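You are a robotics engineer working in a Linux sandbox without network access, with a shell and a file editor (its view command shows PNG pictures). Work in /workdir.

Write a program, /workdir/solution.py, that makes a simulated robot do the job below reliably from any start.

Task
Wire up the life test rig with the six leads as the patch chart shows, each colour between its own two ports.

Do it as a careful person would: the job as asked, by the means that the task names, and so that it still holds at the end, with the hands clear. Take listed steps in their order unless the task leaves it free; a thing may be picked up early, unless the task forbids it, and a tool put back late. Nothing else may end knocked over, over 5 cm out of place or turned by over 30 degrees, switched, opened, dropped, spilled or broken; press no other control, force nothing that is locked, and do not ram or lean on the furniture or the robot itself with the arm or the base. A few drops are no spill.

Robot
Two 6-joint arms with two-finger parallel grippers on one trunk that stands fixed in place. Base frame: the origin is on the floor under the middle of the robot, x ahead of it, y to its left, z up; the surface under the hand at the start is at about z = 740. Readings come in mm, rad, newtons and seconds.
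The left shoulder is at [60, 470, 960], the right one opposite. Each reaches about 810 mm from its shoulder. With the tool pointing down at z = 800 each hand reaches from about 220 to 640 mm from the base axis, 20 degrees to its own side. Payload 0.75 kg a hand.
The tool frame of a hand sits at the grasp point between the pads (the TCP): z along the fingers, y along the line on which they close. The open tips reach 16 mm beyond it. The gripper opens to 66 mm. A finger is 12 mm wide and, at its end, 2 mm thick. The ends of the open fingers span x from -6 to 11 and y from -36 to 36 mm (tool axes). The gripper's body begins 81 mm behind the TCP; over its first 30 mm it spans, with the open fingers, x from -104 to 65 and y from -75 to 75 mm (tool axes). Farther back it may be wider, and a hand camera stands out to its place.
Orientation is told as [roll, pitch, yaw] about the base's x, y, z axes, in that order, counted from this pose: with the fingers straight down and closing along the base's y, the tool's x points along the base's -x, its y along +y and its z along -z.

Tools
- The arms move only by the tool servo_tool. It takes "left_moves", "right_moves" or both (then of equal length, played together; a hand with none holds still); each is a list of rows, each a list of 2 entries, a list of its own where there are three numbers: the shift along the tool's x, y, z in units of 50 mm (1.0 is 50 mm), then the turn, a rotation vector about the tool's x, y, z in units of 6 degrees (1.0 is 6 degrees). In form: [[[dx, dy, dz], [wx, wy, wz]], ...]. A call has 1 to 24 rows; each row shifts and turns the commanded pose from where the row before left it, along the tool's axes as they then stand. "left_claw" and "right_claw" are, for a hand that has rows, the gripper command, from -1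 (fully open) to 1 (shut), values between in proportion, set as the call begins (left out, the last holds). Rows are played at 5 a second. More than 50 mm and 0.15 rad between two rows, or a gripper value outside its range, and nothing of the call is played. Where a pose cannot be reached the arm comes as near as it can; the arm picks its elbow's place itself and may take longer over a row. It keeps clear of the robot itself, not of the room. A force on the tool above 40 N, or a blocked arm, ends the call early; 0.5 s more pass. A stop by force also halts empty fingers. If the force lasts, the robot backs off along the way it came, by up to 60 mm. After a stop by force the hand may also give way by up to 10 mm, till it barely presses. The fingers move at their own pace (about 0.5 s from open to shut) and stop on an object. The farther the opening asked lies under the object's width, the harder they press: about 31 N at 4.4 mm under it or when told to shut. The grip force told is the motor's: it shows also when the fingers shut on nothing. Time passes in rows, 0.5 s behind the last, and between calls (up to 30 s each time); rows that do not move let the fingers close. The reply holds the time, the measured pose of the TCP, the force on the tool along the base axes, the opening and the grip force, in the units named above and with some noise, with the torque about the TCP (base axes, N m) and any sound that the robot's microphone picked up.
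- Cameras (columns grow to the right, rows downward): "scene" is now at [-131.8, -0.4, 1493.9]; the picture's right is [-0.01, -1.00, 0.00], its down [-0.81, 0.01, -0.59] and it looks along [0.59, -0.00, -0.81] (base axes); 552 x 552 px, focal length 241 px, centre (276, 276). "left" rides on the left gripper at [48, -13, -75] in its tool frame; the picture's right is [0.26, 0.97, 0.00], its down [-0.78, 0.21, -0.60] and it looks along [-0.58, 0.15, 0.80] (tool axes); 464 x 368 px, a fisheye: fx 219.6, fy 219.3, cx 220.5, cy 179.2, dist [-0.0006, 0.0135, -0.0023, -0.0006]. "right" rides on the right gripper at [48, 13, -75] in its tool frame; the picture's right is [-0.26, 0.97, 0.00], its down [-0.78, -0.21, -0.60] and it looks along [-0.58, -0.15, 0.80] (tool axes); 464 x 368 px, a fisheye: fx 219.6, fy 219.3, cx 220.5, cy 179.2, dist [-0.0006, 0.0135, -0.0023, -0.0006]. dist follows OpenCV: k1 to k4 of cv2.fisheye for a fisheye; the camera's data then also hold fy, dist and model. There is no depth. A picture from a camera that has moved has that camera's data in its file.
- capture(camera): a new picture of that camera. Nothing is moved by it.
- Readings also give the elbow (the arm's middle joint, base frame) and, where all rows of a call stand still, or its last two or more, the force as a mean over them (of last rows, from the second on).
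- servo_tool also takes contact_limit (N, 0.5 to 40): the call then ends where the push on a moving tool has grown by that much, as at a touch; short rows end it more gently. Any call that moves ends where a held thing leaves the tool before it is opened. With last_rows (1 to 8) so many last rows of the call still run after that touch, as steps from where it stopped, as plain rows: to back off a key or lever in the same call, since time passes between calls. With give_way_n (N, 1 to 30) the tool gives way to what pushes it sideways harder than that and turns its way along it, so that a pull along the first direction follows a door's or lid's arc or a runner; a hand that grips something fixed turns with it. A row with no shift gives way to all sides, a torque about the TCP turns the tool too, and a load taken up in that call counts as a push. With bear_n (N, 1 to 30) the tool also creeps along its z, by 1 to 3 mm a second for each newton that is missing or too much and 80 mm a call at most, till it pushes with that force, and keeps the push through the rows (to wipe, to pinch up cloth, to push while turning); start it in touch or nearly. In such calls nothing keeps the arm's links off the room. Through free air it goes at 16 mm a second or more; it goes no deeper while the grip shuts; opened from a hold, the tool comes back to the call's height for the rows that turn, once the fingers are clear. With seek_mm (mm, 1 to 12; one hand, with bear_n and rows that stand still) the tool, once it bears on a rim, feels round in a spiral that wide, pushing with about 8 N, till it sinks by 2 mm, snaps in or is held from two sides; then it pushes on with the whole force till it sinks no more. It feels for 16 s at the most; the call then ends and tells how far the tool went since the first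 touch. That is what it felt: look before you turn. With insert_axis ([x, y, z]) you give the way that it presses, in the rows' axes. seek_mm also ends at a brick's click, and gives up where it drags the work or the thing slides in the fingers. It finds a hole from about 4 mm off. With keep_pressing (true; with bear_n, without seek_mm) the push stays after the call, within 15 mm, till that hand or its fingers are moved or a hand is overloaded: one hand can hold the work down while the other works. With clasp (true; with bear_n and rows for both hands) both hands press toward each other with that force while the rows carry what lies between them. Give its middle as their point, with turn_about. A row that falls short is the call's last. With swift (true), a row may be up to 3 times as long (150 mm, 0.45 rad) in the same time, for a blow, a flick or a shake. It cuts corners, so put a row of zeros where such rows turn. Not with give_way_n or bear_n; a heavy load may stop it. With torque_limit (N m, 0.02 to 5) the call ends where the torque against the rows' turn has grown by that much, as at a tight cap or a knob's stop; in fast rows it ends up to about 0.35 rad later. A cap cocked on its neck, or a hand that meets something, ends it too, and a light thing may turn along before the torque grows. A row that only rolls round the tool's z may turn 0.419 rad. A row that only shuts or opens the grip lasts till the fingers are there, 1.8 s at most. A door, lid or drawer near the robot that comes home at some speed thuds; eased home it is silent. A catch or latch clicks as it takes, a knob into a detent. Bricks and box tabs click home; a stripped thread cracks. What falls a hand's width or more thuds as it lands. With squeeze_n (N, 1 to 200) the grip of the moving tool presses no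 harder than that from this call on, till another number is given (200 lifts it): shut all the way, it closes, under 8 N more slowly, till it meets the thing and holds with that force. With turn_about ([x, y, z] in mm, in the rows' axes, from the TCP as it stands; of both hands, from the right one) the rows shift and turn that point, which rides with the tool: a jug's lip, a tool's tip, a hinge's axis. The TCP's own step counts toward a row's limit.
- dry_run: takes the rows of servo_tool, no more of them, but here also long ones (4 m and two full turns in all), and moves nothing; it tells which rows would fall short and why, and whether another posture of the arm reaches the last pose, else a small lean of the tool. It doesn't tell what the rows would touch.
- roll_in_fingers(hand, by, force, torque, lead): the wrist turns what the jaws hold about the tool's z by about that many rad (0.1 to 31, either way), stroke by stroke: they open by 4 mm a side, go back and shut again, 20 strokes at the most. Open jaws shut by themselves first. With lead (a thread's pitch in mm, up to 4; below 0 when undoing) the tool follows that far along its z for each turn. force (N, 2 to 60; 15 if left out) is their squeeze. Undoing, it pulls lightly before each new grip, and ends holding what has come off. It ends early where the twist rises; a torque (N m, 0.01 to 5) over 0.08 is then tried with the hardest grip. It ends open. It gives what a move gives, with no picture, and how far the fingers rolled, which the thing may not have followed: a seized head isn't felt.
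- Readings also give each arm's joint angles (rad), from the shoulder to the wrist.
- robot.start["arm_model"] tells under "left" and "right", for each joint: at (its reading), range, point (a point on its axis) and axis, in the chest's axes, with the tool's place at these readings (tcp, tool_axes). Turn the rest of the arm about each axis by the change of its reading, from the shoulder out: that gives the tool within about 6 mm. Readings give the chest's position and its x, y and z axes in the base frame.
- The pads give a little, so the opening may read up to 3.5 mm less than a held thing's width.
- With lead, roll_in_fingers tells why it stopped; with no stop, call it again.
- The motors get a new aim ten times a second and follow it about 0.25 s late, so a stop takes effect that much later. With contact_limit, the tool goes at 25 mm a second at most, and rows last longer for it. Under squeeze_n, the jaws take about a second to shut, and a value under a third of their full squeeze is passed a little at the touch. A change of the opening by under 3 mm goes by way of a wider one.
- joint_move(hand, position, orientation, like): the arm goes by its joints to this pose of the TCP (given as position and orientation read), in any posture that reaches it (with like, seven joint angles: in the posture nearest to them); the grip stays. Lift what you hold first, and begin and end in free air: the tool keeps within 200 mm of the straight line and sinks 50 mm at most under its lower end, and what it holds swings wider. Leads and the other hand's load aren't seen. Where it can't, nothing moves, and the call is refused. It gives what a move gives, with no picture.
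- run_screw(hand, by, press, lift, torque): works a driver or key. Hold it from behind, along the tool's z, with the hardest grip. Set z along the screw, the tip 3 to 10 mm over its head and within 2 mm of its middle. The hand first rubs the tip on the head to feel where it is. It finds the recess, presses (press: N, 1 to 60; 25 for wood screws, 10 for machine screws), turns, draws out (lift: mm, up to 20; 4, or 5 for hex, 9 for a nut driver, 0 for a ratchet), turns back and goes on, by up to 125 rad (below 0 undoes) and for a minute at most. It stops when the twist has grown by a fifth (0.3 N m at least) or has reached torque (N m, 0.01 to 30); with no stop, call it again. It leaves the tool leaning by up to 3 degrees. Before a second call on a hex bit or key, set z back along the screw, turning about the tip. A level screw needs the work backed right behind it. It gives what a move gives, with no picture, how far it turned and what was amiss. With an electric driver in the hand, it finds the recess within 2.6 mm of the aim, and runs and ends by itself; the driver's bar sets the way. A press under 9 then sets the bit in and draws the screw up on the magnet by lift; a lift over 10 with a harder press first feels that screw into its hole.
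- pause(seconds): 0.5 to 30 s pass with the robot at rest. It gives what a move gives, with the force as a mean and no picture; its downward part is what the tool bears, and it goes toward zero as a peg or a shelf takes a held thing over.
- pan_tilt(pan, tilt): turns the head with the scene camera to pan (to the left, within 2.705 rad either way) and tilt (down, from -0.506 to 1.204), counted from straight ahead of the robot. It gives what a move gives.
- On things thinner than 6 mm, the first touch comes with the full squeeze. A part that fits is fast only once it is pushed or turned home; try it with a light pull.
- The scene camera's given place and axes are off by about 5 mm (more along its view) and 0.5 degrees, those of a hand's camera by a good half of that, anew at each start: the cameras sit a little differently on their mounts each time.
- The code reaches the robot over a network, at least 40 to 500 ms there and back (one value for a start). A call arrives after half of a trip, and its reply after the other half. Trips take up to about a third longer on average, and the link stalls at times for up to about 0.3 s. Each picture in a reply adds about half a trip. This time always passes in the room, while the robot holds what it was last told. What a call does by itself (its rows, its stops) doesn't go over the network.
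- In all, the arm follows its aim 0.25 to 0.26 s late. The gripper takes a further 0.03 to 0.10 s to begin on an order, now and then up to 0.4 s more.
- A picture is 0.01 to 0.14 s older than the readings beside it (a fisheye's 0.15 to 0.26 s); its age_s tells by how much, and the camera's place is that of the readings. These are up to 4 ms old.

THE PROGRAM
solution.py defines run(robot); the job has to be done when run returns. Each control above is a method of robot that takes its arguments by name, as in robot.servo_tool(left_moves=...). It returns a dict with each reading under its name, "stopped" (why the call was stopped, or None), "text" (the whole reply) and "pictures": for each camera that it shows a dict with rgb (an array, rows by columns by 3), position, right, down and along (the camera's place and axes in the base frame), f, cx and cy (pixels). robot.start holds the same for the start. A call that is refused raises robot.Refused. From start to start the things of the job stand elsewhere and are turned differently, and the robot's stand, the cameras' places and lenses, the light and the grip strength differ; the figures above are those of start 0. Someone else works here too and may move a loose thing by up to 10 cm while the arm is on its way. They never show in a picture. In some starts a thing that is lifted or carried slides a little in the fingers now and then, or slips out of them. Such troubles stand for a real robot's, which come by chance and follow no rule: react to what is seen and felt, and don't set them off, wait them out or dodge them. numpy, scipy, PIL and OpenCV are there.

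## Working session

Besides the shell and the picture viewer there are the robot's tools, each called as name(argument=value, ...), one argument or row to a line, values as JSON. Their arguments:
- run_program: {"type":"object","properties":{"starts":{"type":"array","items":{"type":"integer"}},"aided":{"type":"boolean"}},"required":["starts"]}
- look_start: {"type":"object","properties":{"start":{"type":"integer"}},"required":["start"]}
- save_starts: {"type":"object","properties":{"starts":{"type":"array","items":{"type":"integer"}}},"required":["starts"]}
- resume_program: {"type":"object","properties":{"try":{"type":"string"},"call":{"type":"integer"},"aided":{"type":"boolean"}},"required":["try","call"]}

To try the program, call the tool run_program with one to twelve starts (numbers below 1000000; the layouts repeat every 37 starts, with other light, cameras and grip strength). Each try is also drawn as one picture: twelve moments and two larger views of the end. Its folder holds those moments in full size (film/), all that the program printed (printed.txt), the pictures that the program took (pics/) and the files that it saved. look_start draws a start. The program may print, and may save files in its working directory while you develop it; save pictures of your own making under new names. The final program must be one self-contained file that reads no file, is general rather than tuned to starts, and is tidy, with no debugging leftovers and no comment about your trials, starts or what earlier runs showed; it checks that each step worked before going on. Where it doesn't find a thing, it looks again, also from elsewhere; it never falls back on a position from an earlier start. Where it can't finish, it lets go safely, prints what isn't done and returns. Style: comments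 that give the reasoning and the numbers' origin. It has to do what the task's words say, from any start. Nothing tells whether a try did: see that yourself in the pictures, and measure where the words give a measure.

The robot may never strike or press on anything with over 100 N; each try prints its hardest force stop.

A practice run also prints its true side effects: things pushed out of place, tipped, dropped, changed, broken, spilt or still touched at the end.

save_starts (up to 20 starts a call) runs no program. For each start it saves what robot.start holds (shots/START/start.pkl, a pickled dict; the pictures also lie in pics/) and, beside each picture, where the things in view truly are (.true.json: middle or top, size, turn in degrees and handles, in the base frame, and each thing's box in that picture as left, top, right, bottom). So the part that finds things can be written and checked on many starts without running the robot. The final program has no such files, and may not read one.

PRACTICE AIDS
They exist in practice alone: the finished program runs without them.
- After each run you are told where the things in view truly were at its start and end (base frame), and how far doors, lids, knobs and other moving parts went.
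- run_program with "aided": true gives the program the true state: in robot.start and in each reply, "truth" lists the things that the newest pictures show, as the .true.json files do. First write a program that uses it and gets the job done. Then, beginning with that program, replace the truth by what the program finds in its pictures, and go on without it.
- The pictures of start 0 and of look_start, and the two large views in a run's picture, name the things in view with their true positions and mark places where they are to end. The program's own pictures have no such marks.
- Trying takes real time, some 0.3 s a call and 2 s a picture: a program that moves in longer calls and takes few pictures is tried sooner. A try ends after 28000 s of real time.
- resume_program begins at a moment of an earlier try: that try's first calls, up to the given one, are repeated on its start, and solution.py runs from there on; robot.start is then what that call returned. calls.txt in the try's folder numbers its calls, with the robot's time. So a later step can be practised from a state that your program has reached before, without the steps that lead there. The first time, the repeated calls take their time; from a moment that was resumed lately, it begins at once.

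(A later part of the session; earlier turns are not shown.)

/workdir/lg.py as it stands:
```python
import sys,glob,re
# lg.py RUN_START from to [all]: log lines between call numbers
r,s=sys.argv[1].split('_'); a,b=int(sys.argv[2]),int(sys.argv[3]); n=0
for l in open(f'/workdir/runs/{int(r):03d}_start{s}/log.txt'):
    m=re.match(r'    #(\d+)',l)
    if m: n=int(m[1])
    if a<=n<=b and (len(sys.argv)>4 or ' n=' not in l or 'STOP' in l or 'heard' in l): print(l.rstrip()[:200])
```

run_program(
  starts=[558,595,632,669,706,743,780,817,854],
  aided=true,
)

```text
start 558: the program ran to its end; ended at 193 s after 81 calls; force stops 0; side effects: lt yellow lead b is still touched; picture: runs/034_start558/film.png
truly, at the start (base frame, mm): red lead middle [584.0, 478.0, 744.0]; red plug middle [466.0, 420.0, 746.0], turned -54.0 degrees; green lead middle [461.0, -328.0, 743.0]; green plug middle [331.0, -328.0, 746.0], turned -74.0 degrees; green plug middle [341.0, -364.0, 746.0], turned -74.0 degrees; black lead middle [500.0, -192.0, 748.0]; black plug middle [400.0, -114.0, 746.0], turned -120.0 degrees; black plug middle [381.0, -146.0, 746.0], turned -120.0 degrees; yellow lead middle [597.0, 471.0, 744.0]; yellow plug middle [484.0, 533.0, 746.0], turned -115.0 degrees; yellow plug middle [473.0, 498.0, 747.0], turned -110.0 degrees; blue lead middle [407.0, 350.0, 743.0]; blue plug middle [277.0, 352.0, 746.0], turned -74.0 degrees; blue plug middle [288.0, 315.0, 746.0], turned -74.0 degrees; white lead middle [616.0, -171.0, 743.0]; white plug middle [502.0, -230.0, 746.0], turned -54.0 degrees
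truly, at the end (base frame, mm): red lead middle [419.0, 495.0, 818.0]; red plug middle [351.0, 382.0, 746.0], turned 122.0 degrees; red plug middle [416.0, 476.0, 798.0], turned -37.0 degrees; green lead middle [461.0, -328.0, 743.0]; green plug middle [331.0, -328.0, 746.0], turned -74.0 degrees; green plug middle [341.0, -364.0, 746.0], turned -74.0 degrees; black lead middle [500.0, -192.0, 748.0]; black plug middle [400.0, -114.0, 746.0], turned -120.0 degrees; black plug middle [381.0, -146.0, 746.0], turned -120.0 degrees; yellow lead middle [372.0, 514.0, 1029.0]; yellow plug middle [431.0, 532.0, 807.0], turned 48.0 degrees; yellow plug middle [296.0, 537.0, 1230.0], turned -129.0 degrees; blue lead middle [407.0, 349.0, 743.0]; blue plug middle [277.0, 352.0, 746.0], turned -74.0 degrees; blue plug middle [288.0, 315.0, 746.0], turned -74.0 degrees; white lead middle [616.0, -171.0, 743.0]
filled 0

start 595: the program ran to its end; ended at 191 s after 94 calls; force stops 0; side effects: lt yellow lead b is still touched; picture: runs/034_start595/film.png
truly, at the start (base frame, mm): red lead middle [584.0, 478.0, 744.0]; red plug middle [466.0, 420.0, 746.0], turned -54.0 degrees; red plug middle [496.0, 392.0, 746.0], turned -62.0 degrees; green lead middle [461.0, -328.0, 743.0]; green plug middle [331.0, -328.0, 746.0], turned -74.0 degrees; green plug middle [341.0, -364.0, 746.0], turned -74.0 degrees; black lead middle [500.0, -192.0, 748.0]; black plug middle [400.0, -114.0, 746.0], turned -120.0 degrees; black plug middle [381.0, -146.0, 746.0], turned -120.0 degrees; yellow lead middle [597.0, 471.0, 744.0]; yellow plug middle [484.0, 533.0, 746.0], turned -115.0 degrees; yellow plug middle [473.0, 498.0, 747.0], turned -110.0 degrees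; blue lead middle [407.0, 350.0, 743.0]; blue plug middle [277.0, 352.0, 746.0], turned -74.0 degrees; blue plug middle [288.0, 315.0, 746.0], turned -74.0 degrees; white lead middle [616.0, -171.0, 743.0]
truly, at the end (base frame, mm): red lead middle [352.0, 530.0, 783.0]; red plug middle [285.0, 382.0, 747.0], turned -28.0 degrees; red plug middle [384.0, 502.0, 763.0], turned -13.0 degrees; green lead middle [461.0, -328.0, 743.0]; green plug middle [331.0, -328.0, 746.0], turned -74.0 degrees; green plug middle [341.0, -364.0, 746.0], turned -74.0 degrees; black lead middle [500.0, -192.0, 748.0]; black plug middle [400.0, -114.0, 746.0], turned -120.0 degrees; black plug middle [381.0, -146.0, 746.0], turned -120.0 degrees; yellow lead middle [343.0, 548.0, 1008.0]; yellow plug middle [362.0, 595.0, 782.0], turned 66.0 degrees; yellow plug middle [297.0, 541.0, 1225.0], turned -129.0 degrees; blue lead middle [407.0, 351.0, 743.0]; blue plug middle [277.0, 351.0, 746.0], turned -77.0 degrees; blue plug middle [288.0, 315.0, 746.0], turned -74.0 degrees; white lead middle [616.0, -171.0, 743.0]
filled 0

start 632: the program ran to its end; ended at 178 s after 73 calls; force stops 0; side effects: lt yellow lead b is still touched; picture: runs/034_start632/film.png
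truly, at the start (base frame, mm): red lead middle [584.0, 478.0, 744.0]; red plug middle [466.0, 420.0, 746.0], turned -54.0 degrees; red plug middle [496.0, 392.0, 746.0], turned -62.0 degrees; green lead middle [461.0, -328.0, 743.0]; green plug middle [331.0, -328.0, 746.0], turned -74.0 degrees; green plug middle [341.0, -364.0, 746.0], turned -74.0 degrees; black lead middle [500.0, -192.0, 748.0]; black plug middle [400.0, -114.0, 746.0], turned -120.0 degrees; black plug middle [381.0, -146.0, 746.0], turned -120.0 degrees; yellow lead middle [597.0, 471.0, 744.0]; yellow plug middle [484.0, 533.0, 746.0], turned -115.0 degrees; yellow plug middle [473.0, 498.0, 747.0], turned -110.0 degrees; blue lead middle [407.0, 350.0, 743.0]; blue plug middle [277.0, 352.0, 746.0], turned -74.0 degrees; blue plug middle [288.0, 315.0, 746.0], turned -74.0 degrees; white lead middle [616.0, -171.0, 743.0]
truly, at the end (base frame, mm): red lead middle [300.0, 555.0, 745.0]; red plug middle [367.0, 395.0, 746.0], turned 29.0 degrees; red plug middle [288.0, 538.0, 746.0], turned -66.0 degrees; green lead middle [461.0, -328.0, 743.0]; green plug middle [331.0, -328.0, 746.0], turned -74.0 degrees; green plug middle [341.0, -364.0, 746.0], turned -74.0 degrees; black lead middle [500.0, -192.0, 748.0]; black plug middle [400.0, -114.0, 746.0], turned -120.0 degrees; black plug middle [381.0, -146.0, 746.0], turned -120.0 degrees; yellow lead middle [364.0, 492.0, 1034.0]; yellow plug middle [405.0, 474.0, 810.0], turned 46.0 degrees; yellow plug middle [297.0, 537.0, 1226.0], turned -130.0 degrees; blue lead middle [407.0, 350.0, 743.0]; blue plug middle [277.0, 352.0, 746.0], turned -74.0 degrees; blue plug middle [288.0, 315.0, 746.0], turned -74.0 degrees; white lead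 middle [616.0, -171.0, 743.0]
filled 0

start 669: the program ran to its end; ended at 175 s after 78 calls; force stops 0; side effects: lt yellow lead b is still touched; picture: runs/034_start669/film.png
truly, at the start (base frame, mm): red lead middle [584.0, 479.0, 744.0]; red plug middle [466.0, 420.0, 746.0], turned -54.0 degrees; red plug middle [496.0, 392.0, 746.0], turned -62.0 degrees; green lead middle [461.0, -328.0, 743.0]; green plug middle [331.0, -328.0, 746.0], turned -74.0 degrees; green plug middle [341.0, -364.0, 746.0], turned -74.0 degrees; black lead middle [500.0, -192.0, 748.0]; black plug middle [400.0, -113.0, 746.0], turned -120.0 degrees; black plug middle [381.0, -146.0, 746.0], turned -120.0 degrees; yellow lead middle [597.0, 471.0, 744.0]; yellow plug middle [484.0, 533.0, 746.0], turned -115.0 degrees; yellow plug middle [473.0, 498.0, 747.0], turned -110.0 degrees; blue lead middle [407.0, 350.0, 743.0]; blue plug middle [277.0, 352.0, 746.0], turned -74.0 degrees; blue plug middle [288.0, 316.0, 746.0], turned -74.0 degrees; white lead middle [616.0, -171.0, 743.0]
truly, at the end (base frame, mm): red lead middle [456.0, 486.0, 766.0]; red plug middle [420.0, 341.0, 746.0], turned 137.0 degrees; red plug middle [507.0, 489.0, 756.0], turned 56.0 degrees; green lead middle [461.0, -328.0, 743.0]; green plug middle [331.0, -328.0, 746.0], turned -74.0 degrees; green plug middle [341.0, -364.0, 746.0], turned -74.0 degrees; black lead middle [500.0, -192.0, 748.0]; black plug middle [400.0, -113.0, 746.0], turned -120.0 degrees; black plug middle [381.0, -146.0, 746.0], turned -120.0 degrees; yellow lead middle [366.0, 519.0, 1016.0]; yellow plug middle [421.0, 527.0, 791.0], turned 54.0 degrees; yellow plug middle [299.0, 538.0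, 1229.0], turned -129.0 degrees; blue lead middle [407.0, 348.0, 743.0]; blue plug middle [277.0, 352.0, 746.0], turned -74.0 degrees; blue plug middle [288.0, 316.0, 746.0], turned -74.0 degrees; white lead middle [616.0, -171.0, 743.0]
filled 0

start 706: the program ran to its end; ended at 202 s after 86 calls; force stops 0; side effects: lt yellow lead b is still touched; picture: runs/034_start706/film.png
truly, at the start (base frame, mm): red lead middle [584.0, 479.0, 744.0]; red plug middle [466.0, 420.0, 746.0], turned -54.0 degrees; red plug middle [496.0, 392.0, 746.0], turned -62.0 degrees; green lead middle [461.0, -328.0, 743.0]; green plug middle [331.0, -328.0, 746.0], turned -74.0 degrees; green plug middle [341.0, -364.0, 746.0], turned -74.0 degrees; black lead middle [500.0, -192.0, 748.0]; black plug middle [400.0, -113.0, 746.0], turned -120.0 degrees; black plug middle [381.0, -146.0, 746.0], turned -120.0 degrees; yellow lead middle [597.0, 471.0, 744.0]; yellow plug middle [484.0, 533.0, 746.0], turned -115.0 degrees; yellow plug middle [473.0, 498.0, 747.0], turned -110.0 degrees; blue lead middle [407.0, 350.0, 743.0]; blue plug middle [277.0, 352.0, 746.0], turned -74.0 degrees; blue plug middle [288.0, 316.0, 746.0], turned -74.0 degrees; white lead middle [616.0, -171.0, 743.0]
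truly, at the end (base frame, mm): red lead middle [514.0, 420.0, 749.0]; red plug middle [358.0, 344.0, 746.0], turned -67.0 degrees; red plug middle [486.0, 427.0, 746.0], turned -155.0 degrees; green lead middle [461.0, -328.0, 743.0]; green plug middle [331.0, -328.0, 746.0], turned -74.0 degrees; green plug middle [341.0, -364.0, 746.0], turned -74.0 degrees; black lead middle [500.0, -192.0, 748.0]; black plug middle [400.0, -113.0, 746.0], turned -120.0 degrees; black plug middle [381.0, -146.0, 746.0], turned -120.0 degrees; yellow lead middle [353.0, 508.0, 1013.0]; yellow plug middle [390.0, 486.0, 787.0], turned 56.0 degrees; yellow plug middle [299.0, 538.0, 1225.0], turned -129.0 degrees; blue lead middle [407.0, 349.0, 743.0]; blue plug middle [277.0, 352.0, 746.0], turned -73.0 degrees; blue plug middle [288.0, 315.0, 746.0], turned -76.0 degrees; white lead middle [616.0, -171.0, 743.0]
filled 0

start 743: the program ran to its end; ended at 135 s after 64 calls; force stops 0; side effects: lt yellow lead b is still touched; picture: runs/034_start743/film.png
truly, at the start (base frame, mm): red lead middle [584.0, 478.0, 744.0]; red plug middle [466.0, 420.0, 746.0], turned -54.0 degrees; red plug middle [496.0, 392.0, 746.0], turned -62.0 degrees; green lead middle [461.0, -328.0, 743.0]; green plug middle [331.0, -328.0, 746.0], turned -74.0 degrees; green plug middle [341.0, -364.0, 746.0], turned -74.0 degrees; black lead middle [500.0, -192.0, 748.0]; black plug middle [400.0, -114.0, 746.0], turned -120.0 degrees; black plug middle [381.0, -146.0, 746.0], turned -120.0 degrees; yellow lead middle [597.0, 471.0, 744.0]; yellow plug middle [484.0, 533.0, 746.0], turned -115.0 degrees; yellow plug middle [473.0, 498.0, 747.0], turned -110.0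 degrees; blue lead middle [407.0, 350.0, 743.0]; blue plug middle [277.0, 352.0, 746.0], turned -74.0 degrees; blue plug middle [288.0, 315.0, 746.0], turned -74.0 degrees; white lead middle [616.0, -171.0, 743.0]
truly, at the end (base frame, mm): red lead middle [390.0, 473.0, 745.0]; red plug middle [435.0, 333.0, 749.0], turned -153.0 degrees; green lead middle [461.0, -328.0, 743.0]; green plug middle [331.0, -328.0, 746.0], turned -74.0 degrees; green plug middle [341.0, -364.0, 746.0], turned -74.0 degrees; black lead middle [500.0, -192.0, 748.0]; black plug middle [400.0, -114.0, 746.0], turned -120.0 degrees; black plug middle [381.0, -146.0, 746.0], turned -120.0 degrees; yellow lead middle [354.0, 489.0, 1034.0]; yellow plug middle [386.0, 463.0, 809.0], turned 46.0 degrees; yellow plug middle [298.0, 538.0, 1229.0], turned -130.0 degrees; blue lead middle [407.0, 347.0, 743.0]; blue plug middle [277.0, 352.0, 746.0], turned -74.0 degrees; blue plug middle [288.0, 315.0, 746.0], turned -74.0 degrees; white lead middle [616.0, -171.0, 743.0]
filled 0

start 780: the program ran to its end; ended at 183 s after 73 calls; force stops 0; side effects: lt red lead a is still touched; picture: runs/034_start780/film.png
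truly, at the start (base frame, mm): red lead middle [584.0, 478.0, 744.0]; red plug middle [466.0, 420.0, 746.0], turned -54.0 degrees; red plug middle [496.0, 392.0, 746.0], turned -62.0 degrees; green lead middle [461.0, -328.0, 743.0]; green plug middle [331.0, -328.0, 746.0], turned -74.0 degrees; green plug middle [341.0, -364.0, 746.0], turned -74.0 degrees; black lead middle [500.0, -192.0, 748.0]; black plug middle [400.0, -114.0, 746.0], turned -120.0 degrees; black plug middle [381.0, -146.0, 746.0], turned -120.0 degrees; yellow lead middle [597.0, 471.0, 744.0]; yellow plug middle [484.0, 533.0, 746.0], turned -115.0 degrees; yellow plug middle [473.0, 498.0, 747.0], turned -110.0 degrees; blue lead middle [407.0, 350.0, 743.0]; blue plug middle [277.0, 352.0, 746.0], turned -74.0 degrees; blue plug middle [288.0, 315.0, 746.0], turned -74.0 degrees; white lead middle [616.0, -171.0, 743.0]
truly, at the end (base frame, mm): red lead middle [369.0, 482.0, 1036.0]; red plug middle [312.0, 461.0, 1228.0], turned -36.0 degrees; red plug middle [402.0, 449.0, 816.0], turned 144.0 degrees; green lead middle [461.0, -328.0, 743.0]; green plug middle [331.0, -328.0, 746.0], turned -74.0 degrees; green plug middle [341.0, -364.0, 746.0], turned -74.0 degrees; black lead middle [500.0, -192.0, 748.0]; black plug middle [400.0, -114.0, 746.0], turned -120.0 degrees; black plug middle [381.0, -146.0, 746.0], turned -120.0 degrees; yellow lead middle [394.0, 407.0, 746.0]; yellow plug middle [510.0, 434.0, 746.0], turned 112.0 degrees; yellow plug middle [510.0, 388.0, 746.0], turned 102.0 degrees; blue lead middle [407.0, 349.0, 743.0]; blue plug middle [277.0, 352.0, 746.0], turned -74.0 degrees; blue plug middle [288.0, 315.0, 746.0], turned -74.0 degrees; white lead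 middle [616.0, -171.0, 743.0]
filled 0

start 817: the program ran to its end; ended at 152 s after 66 calls; force stops 0; side effects: lt red lead b is still touched; picture: runs/034_start817/film.png
truly, at the start (base frame, mm): red lead middle [584.0, 479.0, 744.0]; red plug middle [466.0, 420.0, 746.0], turned -54.0 degrees; red plug middle [496.0, 392.0, 746.0], turned -62.0 degrees; green lead middle [461.0, -328.0, 743.0]; green plug middle [331.0, -328.0, 746.0], turned -74.0 degrees; green plug middle [341.0, -364.0, 746.0], turned -74.0 degrees; black lead middle [500.0, -192.0, 748.0]; black plug middle [400.0, -113.0, 746.0], turned -120.0 degrees; black plug middle [381.0, -146.0, 746.0], turned -120.0 degrees; yellow lead middle [597.0, 471.0, 744.0]; yellow plug middle [484.0, 533.0, 746.0], turned -115.0 degrees; yellow plug middle [473.0, 498.0, 747.0], turned -110.0 degrees; blue lead middle [407.0, 350.0, 743.0]; blue plug middle [277.0, 352.0, 746.0], turned -74.0 degrees; blue plug middle [288.0, 316.0, 746.0], turned -74.0 degrees; white lead middle [616.0, -171.0, 743.0]
truly, at the end (base frame, mm): red lead middle [380.0, 481.0, 1040.0]; red plug middle [421.0, 449.0, 816.0], turned 157.0 degrees; red plug middle [307.0, 464.0, 1229.0], turned -36.0 degrees; green lead middle [461.0, -328.0, 743.0]; green plug middle [331.0, -328.0, 746.0], turned -74.0 degrees; green plug middle [341.0, -364.0, 746.0], turned -74.0 degrees; black lead middle [500.0, -192.0, 748.0]; black plug middle [400.0, -113.0, 746.0], turned -120.0 degrees; black plug middle [381.0, -146.0, 746.0], turned -120.0 degrees; yellow lead middle [340.0, 455.0, 745.0]; yellow plug middle [473.0, 432.0, 746.0], turned -103.0 degrees; yellow plug middle [452.0,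 456.0, 746.0], turned -73.0 degrees; blue lead middle [407.0, 350.0, 743.0]; blue plug middle [277.0, 352.0, 746.0], turned -74.0 degrees; blue plug middle [288.0, 316.0, 746.0], turned -74.0 degrees; white lead middle [616.0, -171.0, 743.0]
filled 0

start 854: the program ran to its end; ended at 135 s after 63 calls; force stops 0; side effects: lt red lead a is still touched; picture: runs/034_start854/film.png
truly, at the start (base frame, mm): red lead middle [584.0, 479.0, 744.0]; red plug middle [466.0, 420.0, 746.0], turned -54.0 degrees; green lead middle [461.0, -328.0, 743.0]; green plug middle [331.0, -328.0, 746.0], turned -74.0 degrees; green plug middle [341.0, -364.0, 746.0], turned -74.0 degrees; black lead middle [500.0, -192.0, 748.0]; black plug middle [400.0, -113.0, 746.0], turned -120.0 degrees; black plug middle [381.0, -146.0, 746.0], turned -120.0 degrees; yellow lead middle [597.0, 471.0, 744.0]; yellow plug middle [484.0, 533.0, 746.0], turned -115.0 degrees; yellow plug middle [473.0, 498.0, 747.0], turned -110.0 degrees; blue lead middle [407.0, 350.0, 743.0]; blue plug middle [277.0, 352.0, 746.0], turned -74.0 degrees; blue plug middle [288.0, 316.0, 746.0], turned -74.0 degrees; white lead middle [616.0, -171.0, 743.0]; white plug middle [502.0, -230.0, 746.0], turned -54.0 degrees
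truly, at the end (base frame, mm): red lead middle [373.0, 487.0, 1039.0]; red plug middle [304.0, 464.0, 1230.0], turned -36.0 degrees; red plug middle [428.0, 454.0, 819.0], turned 153.0 degrees; green lead middle [461.0, -328.0, 743.0]; green plug middle [331.0, -328.0, 746.0], turned -74.0 degrees; green plug middle [341.0, -364.0, 746.0], turned -74.0 degrees; black lead middle [500.0, -192.0, 748.0]; black plug middle [400.0, -113.0, 746.0], turned -120.0 degrees; black plug middle [381.0, -146.0, 746.0], turned -120.0 degrees; yellow lead middle [408.0, 393.0, 746.0]; yellow plug middle [525.0, 423.0, 746.0], turned 110.0 degrees; yellow plug middle [504.0, 445.0, 749.0], turned 136.0 degrees; blue lead middle [407.0, 352.0, 743.0]; blue plug middle [277.0, 352.0, 746.0], turned -74.0 degrees; blue plug middle [288.0, 316.0, 746.0], turned -74.0 degrees; white lead middle [616.0, -171.0, 743.0]
filled 0
```

```bash
cd /workdir; for d in runs/034_*; do echo $d $(grep -h "VARIANT\|^rider\|^RIDER\|STOP\|CRASH\|out of reach\|END" $d/log.txt | cut -c1-50); done
```

```text
runs/034_start558 VARIANT yellow 0 1 RIDER 1689.16 RIDER 1219.68 RIDER 1248.72 rider 0.00 END 0 t 192.50 cpu 30.68
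runs/034_start595 VARIANT yellow 0 1 RIDER 895.40 RIDER 2918.52 RIDER 4080.12 RIDER 4201.12 RIDER 4259.20 END 0 t 190.40 cpu 31.09
runs/034_start632 VARIANT yellow 0 0 RIDER 1089.00 RIDER 4694.80 rider 0.00 END 0 t 177.40 cpu 28.13
runs/034_start669 VARIANT yellow 0 1 RIDER 527.56 RIDER 2415.16 RIDER 1287.44 rider 145.20 END 0 t 174.90 cpu 29.69
runs/034_start706 VARIANT yellow 0 1 RIDER 1316.48 RIDER 3538.04 RIDER 3751.00 RIDER 3683.24 rider 4.84 END 0 t 201.50 cpu 30.38
runs/034_start743 VARIANT yellow 0 2 RIDER 522.72 rider 0.00 END 0 t 134.70 cpu 27.25
runs/034_start780 VARIANT red 1 0 RIDER 3499.32 RIDER 1403.60 rider 0.00 END 0 t 182.50 cpu 28.92
runs/034_start817 VARIANT red 0 2 RIDER 2860.44 rider 0.00 END 0 t 151.80 cpu 28.25
runs/034_start854 VARIANT red 1 0 RIDER 2332.88 rider 14.52 END 0 t 134.40 cpu 27.29
```

```bash
cd /workdir && python lg.py 32_85 925 952 all | grep -v "^  miss" | cut -c1-150; python lg.py 32_81 580 606 | grep -v "^  miss"| cut -c1-150; for s in 54 55; do grep -n "standing [1-9]" runs/032_start$s/log.txt; done
```

```text
    #925 [1547.2] l n=2 (494 229 821) F (-11.0 7.0 20.0) op 12.00
  push 12.00 (0.05 -0.40 -12.4)
    #926 [1548.4] l n=2 (494 229 820) F (-14.0 8.0 28.0) op 12.00
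  push 15.00 (1.08 -0.61 -12.9)
    #927 [1549.5] l n=2 (494 229 821) F (4.0 -5.0 -4.0) op 12.00  [heard: snap]
    #928 [1551.1] l n=4 (494 229 821) F (3.0 -3.0 -6.0) op 12.60  [4.10 0.00]
    #929 [1552.3] l n=2 (494 229 821) F (4.0 -1.00 -7.0) op 11.90  [32.30 0.20]
  eased (0.85 0.01 -11.8)
    #930 [1553.5] l n=2 (494 229 821) F (-8.0 4.0 14.0) op 11.90
  push 6.00 (1.08 -0.29 -11.9)
PECK 0 True 11.95 seen (0.81 0.54 -1.40) (0.00 0.00 0.00) 0
    #931 [1554.5] l n=1 (494 229 821) F (-1.00 0.00 -1.00) op 11.90
    #932 [1555.4] l n=1 (494 230 821) F (-1.00 -1.00 -1.00) op 11.90
    #933 pic 192 left green
sight goal (-1.33 -2.34 -1.10) tip (24.8 0.85 29.2) -0.03 4.77 off (2.23 0.25 -11.5)
standing 3.41
    #934 [1557.4] l n=2 (494 230 822) F (2.00 -3.0 -4.0) op 11.90
    #935 [1559.0] l n=4 (494 230 822) F (1.00 -1.00 -6.0) op 12.80  [3.70 0.10]
    #936 [1560.2] l n=2 (494 230 822) F (1.00 -0.00 -4.0) op 11.70  [31.90 0.00]
  eased (2.08 0.37 -11.4)
    #937 [1561.6] l n=2 (497 228 820) F (-9.0 2.00 28.0) op 11.80
  push 17 (2.84 -0.01 -14.1)
    #938 [1562.6] l n=1 (497 228 821) F (-5.0 1.00 -4.0) op 11.70
    #939 [1563.6] l n=1 (497 228 821) F (-3.0 1.00 -5.0) op 11.70
    #940 pic 193 left green
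sight goal (-1.52 -2.10 -0.90) tip (23.7 0.86 29.1) -0.06 4.44 off (3.2 0.25 -12.6)
standing 2.95
    #941 [1565.5] l n=2 (497 228 821) F (-1.00 -1.00 -4.0) op 11.80
    #942 [1567.0] l n=4 (497 228 821) F (-0.00 -4.0 -6.0) op 12.90  [3.80 0.10]
    #943 [1568.2] l n=2 (497 228 822) F (1.00 -2.00 -8.0) op 11.80  [32.50 0.10]
  eased (3.3 0.33 -11.9)
    #944 [1569.4] l n=2 (499 227 820) F (-14.0 4.0 31.0) op 11.80
  push 21 (4.0 -0.22 -13.5)
    #945 [1570.4] l n=3 (498 228 815) F (2.00 1.00 1.00) op 21.90 STOP stopped in row 2 (left hand): the force on the tool passed its limit at 40 N (t
    #946 [1572.2] l n=5 (470 224 867) F (8.0 -6.0 -6.0) op 23.10
== green
    #947 [1578.0] l n=24 (371 449 941) F (-10.0 0.00 -4.0) op 65.80
    #948 [1579.1] l n=2 (372 449 885) F (1.00 0.00 4.0) op 65.80
    #949 [1580.1] l n=1 (372 450 884) F (2.00 0.00 4.0) op 65.80
    #950 pic 194 left inspect
inspect left (342 444 746) [[(393 400) -0.52 0.54]]
    #951 [1583.1] l n=6 (291 491 1023) F (9.0 0.00 3.0) op 65.80
    #952 pic 195 scene
scene green [[(393 390) 2.43 0.80] [(503 315) -0.60 0.73]]
    #583 pic 119 right blue
sight goal (-0.49 0.27 0.02) tip (25.3 0.96 28.2) -0.03 5.27 off (-0.06 2.82 16.6)
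  entry (-0.21 8.9 0.22) 0.00
    #587 pic 120 right blue
sight goal (-0.24 0.41 -0.03) tip (25.1 0.87 28.1) -0.03 5.17 off (-0.38 9.1 0.47)
FEEL 1.03
sight goal (-0.24 0.41 -0.03) tip (24.9 0.73 29.2) -0.00 5.31 off (0.53 9.0 -0.06)
  entry (-0.48 0.45 -2.05) 0.00
  push 6.00 (-0.90 0.83 -6.8)
  push 9.00 (-0.90 0.60 -10.9)
    #593 [949.2] r n=2 (446 -191 830) F (-3.0 -5.0 20.0) op 11.70  [heard: snap]
  push 12.00 (-0.29 0.06 -12.4)
  push 14.00 (0.58 -0.39 -12.8)
PECK 0 True 12.75 seen (-0.53 0.39 -2.05) (0.00 0.00 0.00) 0
    #597 pic 121 right blue
sight goal (-0.26 0.29 0.14) tip (24.4 0.59 29.4) -0.03 4.42 off (1.21 -0.17 -12.3)
standing 2.18
  eased (1.02 -0.16 -12.0)
  push 17 (1.69 -0.75 -13.6)
    #604 pic 122 right blue
sight goal (-0.32 0.39 0.04) tip (23.3 0.88 30.0) -0.09 4.29 off (2.69 -0.37 -12.3)
standing 2.90
814:standing 2.35
825:standing 1.52
```

```bash
cd /workdir && wc -l src/*.py && cat src/a_geom.py src/b_arm.py
```

```text
   148 src/a_geom.py
   221 src/b_arm.py
   184 src/c_box.py
    40 src/d_survey.py
   127 src/e_plug.py
    97 src/f_chart.py
   145 src/g_hand.py
    68 src/h_held.py
   197 src/i_cell.py
   325 src/j_insert.py
   499 src/k_job.py
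  2051 total
import base64
import contextlib
import functools
import itertools

import cv2
import numpy as np
from scipy import ndimage
from scipy.optimize import least_squares, linear_sum_assignment, minimize
from scipy.spatial import ConvexHull
from scipy.spatial.transform import Rotation

# ---------------------------------------------------------------------------
# Geometry. Lengths are in mm and angles in rad, in the base frame.
# ---------------------------------------------------------------------------
rad = np.radians
norm = np.linalg.norm
UP = np.array([0.0, 0.0, 1.0])
TABLE = 740.0  # height of the bench top


def rot_x(a):
    return np.array([[1, 0, 0], [0, np.cos(a), -np.sin(a)], [0, np.sin(a), np.cos(a)]])


def rot_y(a):
    return np.array([[np.cos(a), 0, np.sin(a)], [0, 1, 0], [-np.sin(a), 0, np.cos(a)]])


def rot_z(a):
    return np.array([[np.cos(a), -np.sin(a), 0], [np.sin(a), np.cos(a), 0], [0, 0, 1]])


def rot_of(vector):
    return cv2.Rodrigues(np.array(vector, float))[0]


def vector_of(rotation):
    return Rotation.from_matrix(rotation).as_rotvec()


def wrap(a):
    return (a + np.pi) % (2 * np.pi) - np.pi


def unit(v):
    return v / (norm(v, axis=-1, keepdims=True) + 1e-12)


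def heading(a):
    return np.stack([np.cos(a), np.sin(a), np.zeros_like(a, float)], -1)


def bearing(v):
    return np.arctan2(v[..., 1], v[..., 0])


def tool_axes(yaw, pitch=0.0, roll=0.0):
    """The tool's axes, as columns, for an orientation as the robot tells it."""
    return rot_z(yaw) @ rot_y(pitch) @ rot_x(roll) @ np.diag([-1.0, 1.0, -1.0])


class View:
    """A picture with its lens, seen from a pose (axes: right, down, along)."""

    def __init__(self, picture, position=None, axes=None):
        self.picture = picture
        self.rgb = picture["rgb"]
        if position is None:
            position = picture["position"]
            u, _, vt = np.linalg.svd(np.array([picture[k] for k in ("right", "down", "along")]).T)
            axes = u @ vt
        self.position, self.axes = np.array(position, float), axes
        self.focal = np.array([picture["f"], picture.get("fy", picture["f"])])
        self.centre = np.array([picture["cx"], picture["cy"]])
        self.dist = picture["dist"] if picture.get("model") == "fisheye" else None

    def moved(self, change):
        """The same picture from a pose shifted by change[:3] and turned by change[3:]."""
        return View(self.picture, self.position + change[:3], rot_of(change[3:]) @ self.axes)

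    def stretch(self, angle):
        a, k = angle * angle, self.dist
        return 1 + a * (k[0] + a * (k[1] + a * (k[2] + a * k[3])))

    def pixels(self, points):
        v = (np.asarray(points, float) - self.position) @ self.axes
        if self.dist is None:
            return self.centre + self.focal * v[..., :2] / np.maximum(v[..., 2:], 1e-3)
        r = np.hypot(v[..., :1], v[..., 1:2]) + 1e-9
        angle = np.minimum(np.arctan2(r, v[..., 2:]), 1.7)
        return self.centre + self.focal * v[..., :2] * (angle * self.stretch(angle) / r)

    def rays(self, pixels):
        p = (np.asarray(pixels, float) - self.centre) / self.focal
        if self.dist is None:
            return unit(np.concatenate([p, np.ones_like(p[..., :1])], -1)) @ self.axes.T
        r = np.hypot(p[..., :1], p[..., 1:]) + 1e-9
        angle = r
        for _ in range(4):
            angle = r / self.stretch(angle)
        return np.concatenate([p * np.sin(angle) / r, np.cos(angle)], -1) @ self.axes.T

    def on_level(self, pixels, z):
        """Where the pixels' rays meet the level plane at height z."""
        d = self.rays(pixels)
        return self.position + d * (z - self.position[2]) / np.minimum(d[..., 2:], -1e-3)

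    def shows(self, pixels, margin=0):
        """Which pixels lie in the picture; a fisheye's image circle ends 1.1 rad off its axis."""
        size = np.array(self.rgb.shape[1::-1])
        ok = np.all((pixels >= margin) & (pixels <= size - 1 - margin), -1)
        if self.dist is not None:
            ok &= norm(pixels - self.centre, axis=-1) < 1.1 * self.focal[0] - margin
        return ok

    def sample(self, image, points):
        """Values of an image at a two-dimensional array of points in space."""
        uv = self.pixels(points).astype(np.float32)
        return cv2.remap(image, uv, None, cv2.INTER_LINEAR, borderMode=cv2.BORDER_REPLICATE)

    def grey(self):
        return self.rgb.astype(np.float32).mean(2)


class Solid:
    """A convex thing, given by its corners."""

    def __init__(self, corners):
        self.planes = np.unique(ConvexHull(corners).equations.round(6), axis=0)

    def heights(self, points):
        return np.asarray(points) @ self.planes[:, :3].T + self.planes[:, 3]

    def gap(self, points):
        """How far points lie outside, at least."""
        return functools.reduce(np.maximum, (points @ plane[:3] + plane[3] for plane in self.planes))

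    def hides(self, eye, points, margin=0.0):
        start, end = self.heights(eye) - margin, self.heights(points) - margin
        crossing = start / np.where(np.abs(start - end) < 1e-9, 1e-9, start - end)
        enters = np.where(start > 0, np.where(end > 0, 2, crossing), 0).max(-1)
        leaves = np.where((start <= 0) & (end > 0), crossing, 1).min(-1)
        return enters < leaves


def corners(xs, ys, zs):
    return np.array(list(itertools.product(xs, ys, zs)), float)
# ---------------------------------------------------------------------------
# The arms: turn, shoulder, elbow, then a roll-pitch-roll wrist. Link lengths
# and ranges are those of robot.start["arm_model"].
# ---------------------------------------------------------------------------
UPPER_ARM, FOREARM, HAND = 305.9, 300.0, 199.7
CRANK = np.arctan2(60, 300)  # the elbow sits 60 mm off the upper arm's line
# The elbow is straight at 0.2 rad; near there its friction reads as a force that stops the arm.
LOWEST = np.array([-3.0, -1.75, 0.55, -2.9, 0.27, -3.02])
HIGHEST = np.array([3.0, 1.17, 3.05, 2.9, 2.16, 3.02])
# What a plan keeps clear of those limits, so that a closer look may still shift a pose by 15 mm.
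SPARE = np.array([0.1, 0.06, 0.18, 0.1, 0.07, 0.12])
# How far a joint's aim runs ahead of it when it turns backward and forward (friction and sag).
LEAD = np.array([[-3, -45, -10, -6, -6, -6], [3, -3, 2, 6, 6, 6]]) / 1000
STIFFNESS = np.array([130, 190, 400, 100, 130, 50.0])  # N m per rad, from how far pushed joints give
# Spread of what the readings get wrong: six joint zeros, the shoulder's place, and the camera's
# place and turn on its mount.
ARM_SPREAD = np.r_[0.01, 0.02, 0.03, 0.08, 0.05, 0.05, [3.0] * 3, [3.0] * 3, [0.007] * 3]


def chain(q):
    """The TCP (from the shoulder), the tool's axes, and each joint's place and axis."""
    turn = rot_z(q[0])
    elbow = turn @ rot_y(q[1] + CRANK)[:, 2] * UPPER_ARM
    fore = turn @ rot_y(q[1] + q[2])
    wrist = elbow + fore[:, 2] * FOREARM
    rolled = fore @ rot_z(q[3])
    axes = rolled @ rot_y(q[4]) @ rot_z(q[5])
    places = np.array([np.zeros(3), np.zeros(3), elbow, wrist, wrist, wrist])
    spins = np.array([UP, turn[:, 1], turn[:, 1], fore[:, 2], rolled[:, 1], axes[:, 2]])
    return wrist + axes[:, 2] * HAND, axes, places, spins


def posture(tcp, axes):
    """Joint angles for one or many tool poses (from the shoulder), wrist bent forward; NaN if out of reach."""
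    wrist = tcp - axes[..., 2] * HAND
    r = norm(wrist, axis=-1)
    r = np.where((r > 60) & (r < UPPER_ARM + FOREARM - 1), r, np.nan)
    lift = np.arccos((UPPER_ARM ** 2 + r * r - FOREARM ** 2) / (2 * UPPER_ARM * r))
    bend = np.arccos((r * r - UPPER_ARM ** 2 - FOREARM ** 2) / (2 * UPPER_ARM * FOREARM))
    turn, shoulder, elbow = bearing(wrist), np.arccos(wrist[..., 2] / r) - lift - CRANK, bend + CRANK
    pitch = (shoulder + elbow)[..., None]
    side, fore = heading(turn + np.pi / 2), np.sin(pitch) * heading(turn) + np.cos(pitch) * UP
    m = np.stack([np.cross(side, fore), side, fore], -2) @ axes
    return np.stack([turn, shoulder, elbow, bearing(m[..., 2]), np.arccos(np.clip(m[..., 2, 2], -1, 1)),
                     np.arctan2(m[..., 2, 1], -m[..., 2, 0])], -1)


class Trouble(Exception):
    """A step did not work out; the job goes on from a fresh look."""


class Link:
    """The robot, with its newest readings and a count of the snaps that it has heard."""

    def __init__(self, robot):
        self.robot, self.readings, self.snaps = robot, robot.start, 0

    def call(self, name, **arguments):
        try:
            reply = getattr(self.robot, name)(**arguments)
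        except self.robot.Refused as refusal:
            raise Trouble(f"the robot refused {name}: {refusal}") from None
        if "left_position" in reply:
            self.readings = reply
        self.snaps += any(line.startswith("heard") and "snap" in line for line in reply.get("text", "").splitlines())
        return reply

    def capture(self, camera):
        return self.call("capture", camera=camera)["pictures"][camera]


class Arm:
    """One arm. Joint angles are as read; poses are true ones, corrected by `error`."""

    def __init__(self, link, side):
        self.link, self.side = link, side
        self.sign = 1 if side == "right" else -1
        self.shoulder = np.add(link.readings["chest position"], link.readings["arm_model"][side]["point"][1])
        self.error = np.zeros(len(ARM_SPREAD))
        self.lead = LEAD.copy()
        self.update()
        self.aim = self.q.copy()
        self.adrift = False  # whether the robot's commanded pose may differ from `aim`

    def reading(self, name):
        return self.link.readings[f"{self.side}_{name}"]

    def update(self):
        """Take the joint angles from the readings, sharpened by the steadier reading of the pose."""
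        j = self.reading("joint angles")
        q = np.array([self.sign * j[0], j[1], j[3], self.sign * j[4], j[5], self.sign * j[6]])
        roll, pitch, yaw = self.reading("orientation")
        tcp, axes, places, spins = chain(q)
        jac = np.c_[np.cross(spins, tcp - places), HAND * spins].T
        miss = np.r_[self.reading("position") - self.shoulder - tcp, HAND * vector_of(tool_axes(yaw, pitch, roll) @ axes.T)]
        self.q = q + np.linalg.solve(jac.T @ jac + 50 ** 2 * np.eye(6), jac.T @ miss)

    def pose(self, q=None, error=None):
        error = self.error if error is None else error
        tcp, axes = chain((self.q if q is None else q) + error[:6])[:2]
        return self.shoulder + error[6:9] + tcp, axes

    def point(self, local, q=None):
        tcp, axes = self.pose(q)
        return tcp + np.asarray(local) @ axes.T

    def view(self, picture, q=None, error=None):
        """A picture of this hand's camera, from where the camera truly was."""
        q, error = self.q if q is None else q, self.error if error is None else error
        told, (told_tcp, told_axes), (tcp, axes) = View(picture), chain(q)[:2], self.pose(q, error)
        mount = (told.position - self.shoulder - told_tcp) @ told_axes + error[9:12]
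        return View(picture, tcp + axes @ mount, axes @ rot_of(error[12:]) @ told_axes.T @ told.axes)

    def look(self):
        # A picture can be 0.26 s older than the readings, so the arm must have come to rest.
        self.play([self.aim])
        return self.view(self.link.capture(self.side))

    def joints_for(self, tcp, axes, spare=SPARE):
        """Joint angles for one or many tool poses, and whether the arm reaches them."""
        q = posture(tcp - self.shoulder - self.error[6:9], axes) - self.error[:6]
        return q, np.all((q > LOWEST + spare) & (q < HIGHEST - spare), -1)

    def bring(self, q, local, place, along=None, toward=None, ease=(1, 1, 1, 0, 0, 0)):
        """Change q little, so that a point of the tool gets to a place, and its line `along` points
        `toward`. `ease` tells how freely each joint may take part. Near the stretched wrist, where
        the plugs go in, this stays tame while a full pose would spin the forearm."""
        q, ease = np.array(q, float), np.array(ease, float)
        for _ in range(12):
            tcp, axes, places, spins = chain(q + self.error[:6])
            point = tcp + axes @ local
            jac, miss = np.cross(spins, point - places).T, place - self.shoulder - self.error[6:9] - point
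            if along is not None:
                jac = np.r_[jac, 100 * np.cross(spins, axes @ along).T]
                miss = np.r_[miss, 100 * (toward - axes @ along)]
            jac = jac * ease
            step = ease * np.linalg.solve(jac.T @ jac + 9 * np.eye(6), jac.T @ miss)
            q += step * min(1, 0.3 / (np.abs(step).max() + 1e-9))
            if np.abs(step).max() < 1e-4:
                break
        return q

    def passing(self, q, place):
        """Joint angles like q with the TCP at a place, the wrist straightened as far as that needs; or None."""
        for bend in np.linspace(q[4], 0.4, 5):
            there = self.bring(np.r_[q[:4], bend, q[5]], np.zeros(3), place)
            if np.all((there > LOWEST) & (there < HIGHEST)) and norm(self.pose(there)[0] - place) < 5:
                return there
        return None

    def way(self, start, goal, step=30.0):
        """Joint angles from start to goal: the wrist turns evenly while the TCP goes straight."""
        a, b = self.pose(start)[0], self.pose(goal)[0]
        count = int(max(norm(b - a) / step, norm(goal - start) / 0.14)) + 1
        while True:
            way = [self.bring(start + (goal - start) * t, np.zeros(3), a + (b - a) * t) for t in np.arange(1, count) / count]
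            way = [q if q[2] > LOWEST[2] - 0.1 else start + (goal - start) * (i + 1) / count for i, q in enumerate(way)]
            if self.strain([start] + way + [goal]) < 1:
                return way + [goal]
            count += 1 + count // 5

    @staticmethod
    def rows(way):
        poses = [chain(q)[:2] for q in way]
        return [[list((p1 - p0) @ r0 / 50), list(vector_of(r0.T @ r1) / rad(6))]
                for (p0, r0), (p1, r1) in zip(poses, poses[1:])]

    def strain(self, way):
        """The longest row of a way, as a share of what is safe: 1 unit (50 mm) and 1.43 units (0.15 rad) are allowed."""
        return np.max(norm(self.rows(way), axis=2) / [0.95, 1.35])

    def play(self, way, opening=None, **options):
        """Aim at these joint angles in turn. Gives why the arm was stopped, or None."""
        allowed = 3 if options.get("swift") else 1
        way = [q for a, b in zip([self.aim, *way], way) for q in np.linspace(a, b, 2 + int((self.strain([a, b]) / allowed) ** 1.3))[1:]]
        if opening is not None:
            options[self.side + "_claw"] = 1 - opening / 33
        for first in range(0, len(way), 24):
            part = list(way[first:first + 24])
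            reply = self.link.call("servo_tool", **{self.side + "_moves": self.rows([self.aim] + part)}, **options)
            self.update()
            self.aim = np.array(self.q if reply["stopped"] else part[-1])
            self.adrift |= "out of reach" in reply["text"]
            if reply["stopped"]:
                return reply["stopped"]
        return None

    def jump(self, q):
        """Go by the robot's own joint_move. Rows count from the commanded pose, which the robot
        does not tell; after this move it is known."""
        tcp, axes = chain(q)[:2]
        yaw, pitch, roll = Rotation.from_matrix(axes @ tool_axes(0)).as_euler("ZYX")
        stopped = self.link.call("joint_move", hand=self.side, position=list(self.shoulder + tcp), orientation=[roll, pitch, yaw],
                                 like=[self.sign * q[0], q[1], 0.0, q[2], self.sign * q[3], q[4], self.sign * q[5]])["stopped"]
        self.update()
        self.aim, self.adrift = np.array(self.q if stopped else q), False

    def move(self, *goals, step=30.0, **options):
        """Go through these joint angles; at the last, each joint is aimed beyond its goal by what
        friction holds back. Gives why the arm was stopped, or None."""
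        change = goals[-1] - ([self.q] + list(goals))[-2]
        side, joints = (change > 0).astype(int), np.arange(6)
        moving = (np.abs(change) > 0.0006) | (len(goals) > 1)
        aims = [self.aim] + [q + self.lead.mean(0) for q in goals[:-1]] + [np.where(moving, goals[-1] + self.lead[side, joints], self.aim)]
        stopped = self.play([q for a, b in zip(aims, aims[1:]) for q in self.way(a, b, step)], **options)
        if not stopped:
            moving &= np.abs(change) > 0.01 * (len(goals) > 1)
            seen = np.clip(self.aim - self.q, LEAD[side, joints] - 0.015, LEAD[side, joints] + 0.015)
            self.lead[side[moving], joints[moving]] = seen[moving]
        return stopped

    def pushing(self, q, local, force):
        """The aim at which the arm, standing at q, puts this force (N) on a point of the tool."""
        tcp, axes, places, spins = chain(q)
        return q + np.cross(spins, tcp + axes @ local - places) @ force / 1000 / STIFFNESS

    def rest(self):
        """Aim where the arm stands, so that it stops pressing on what it touches."""
        self.lead = LEAD.copy()
        reach = norm(chain(self.q)[0][:2])
        return self.q + [0, -0.02 * reach / 650, -0.004, 0, 0, 0]
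```

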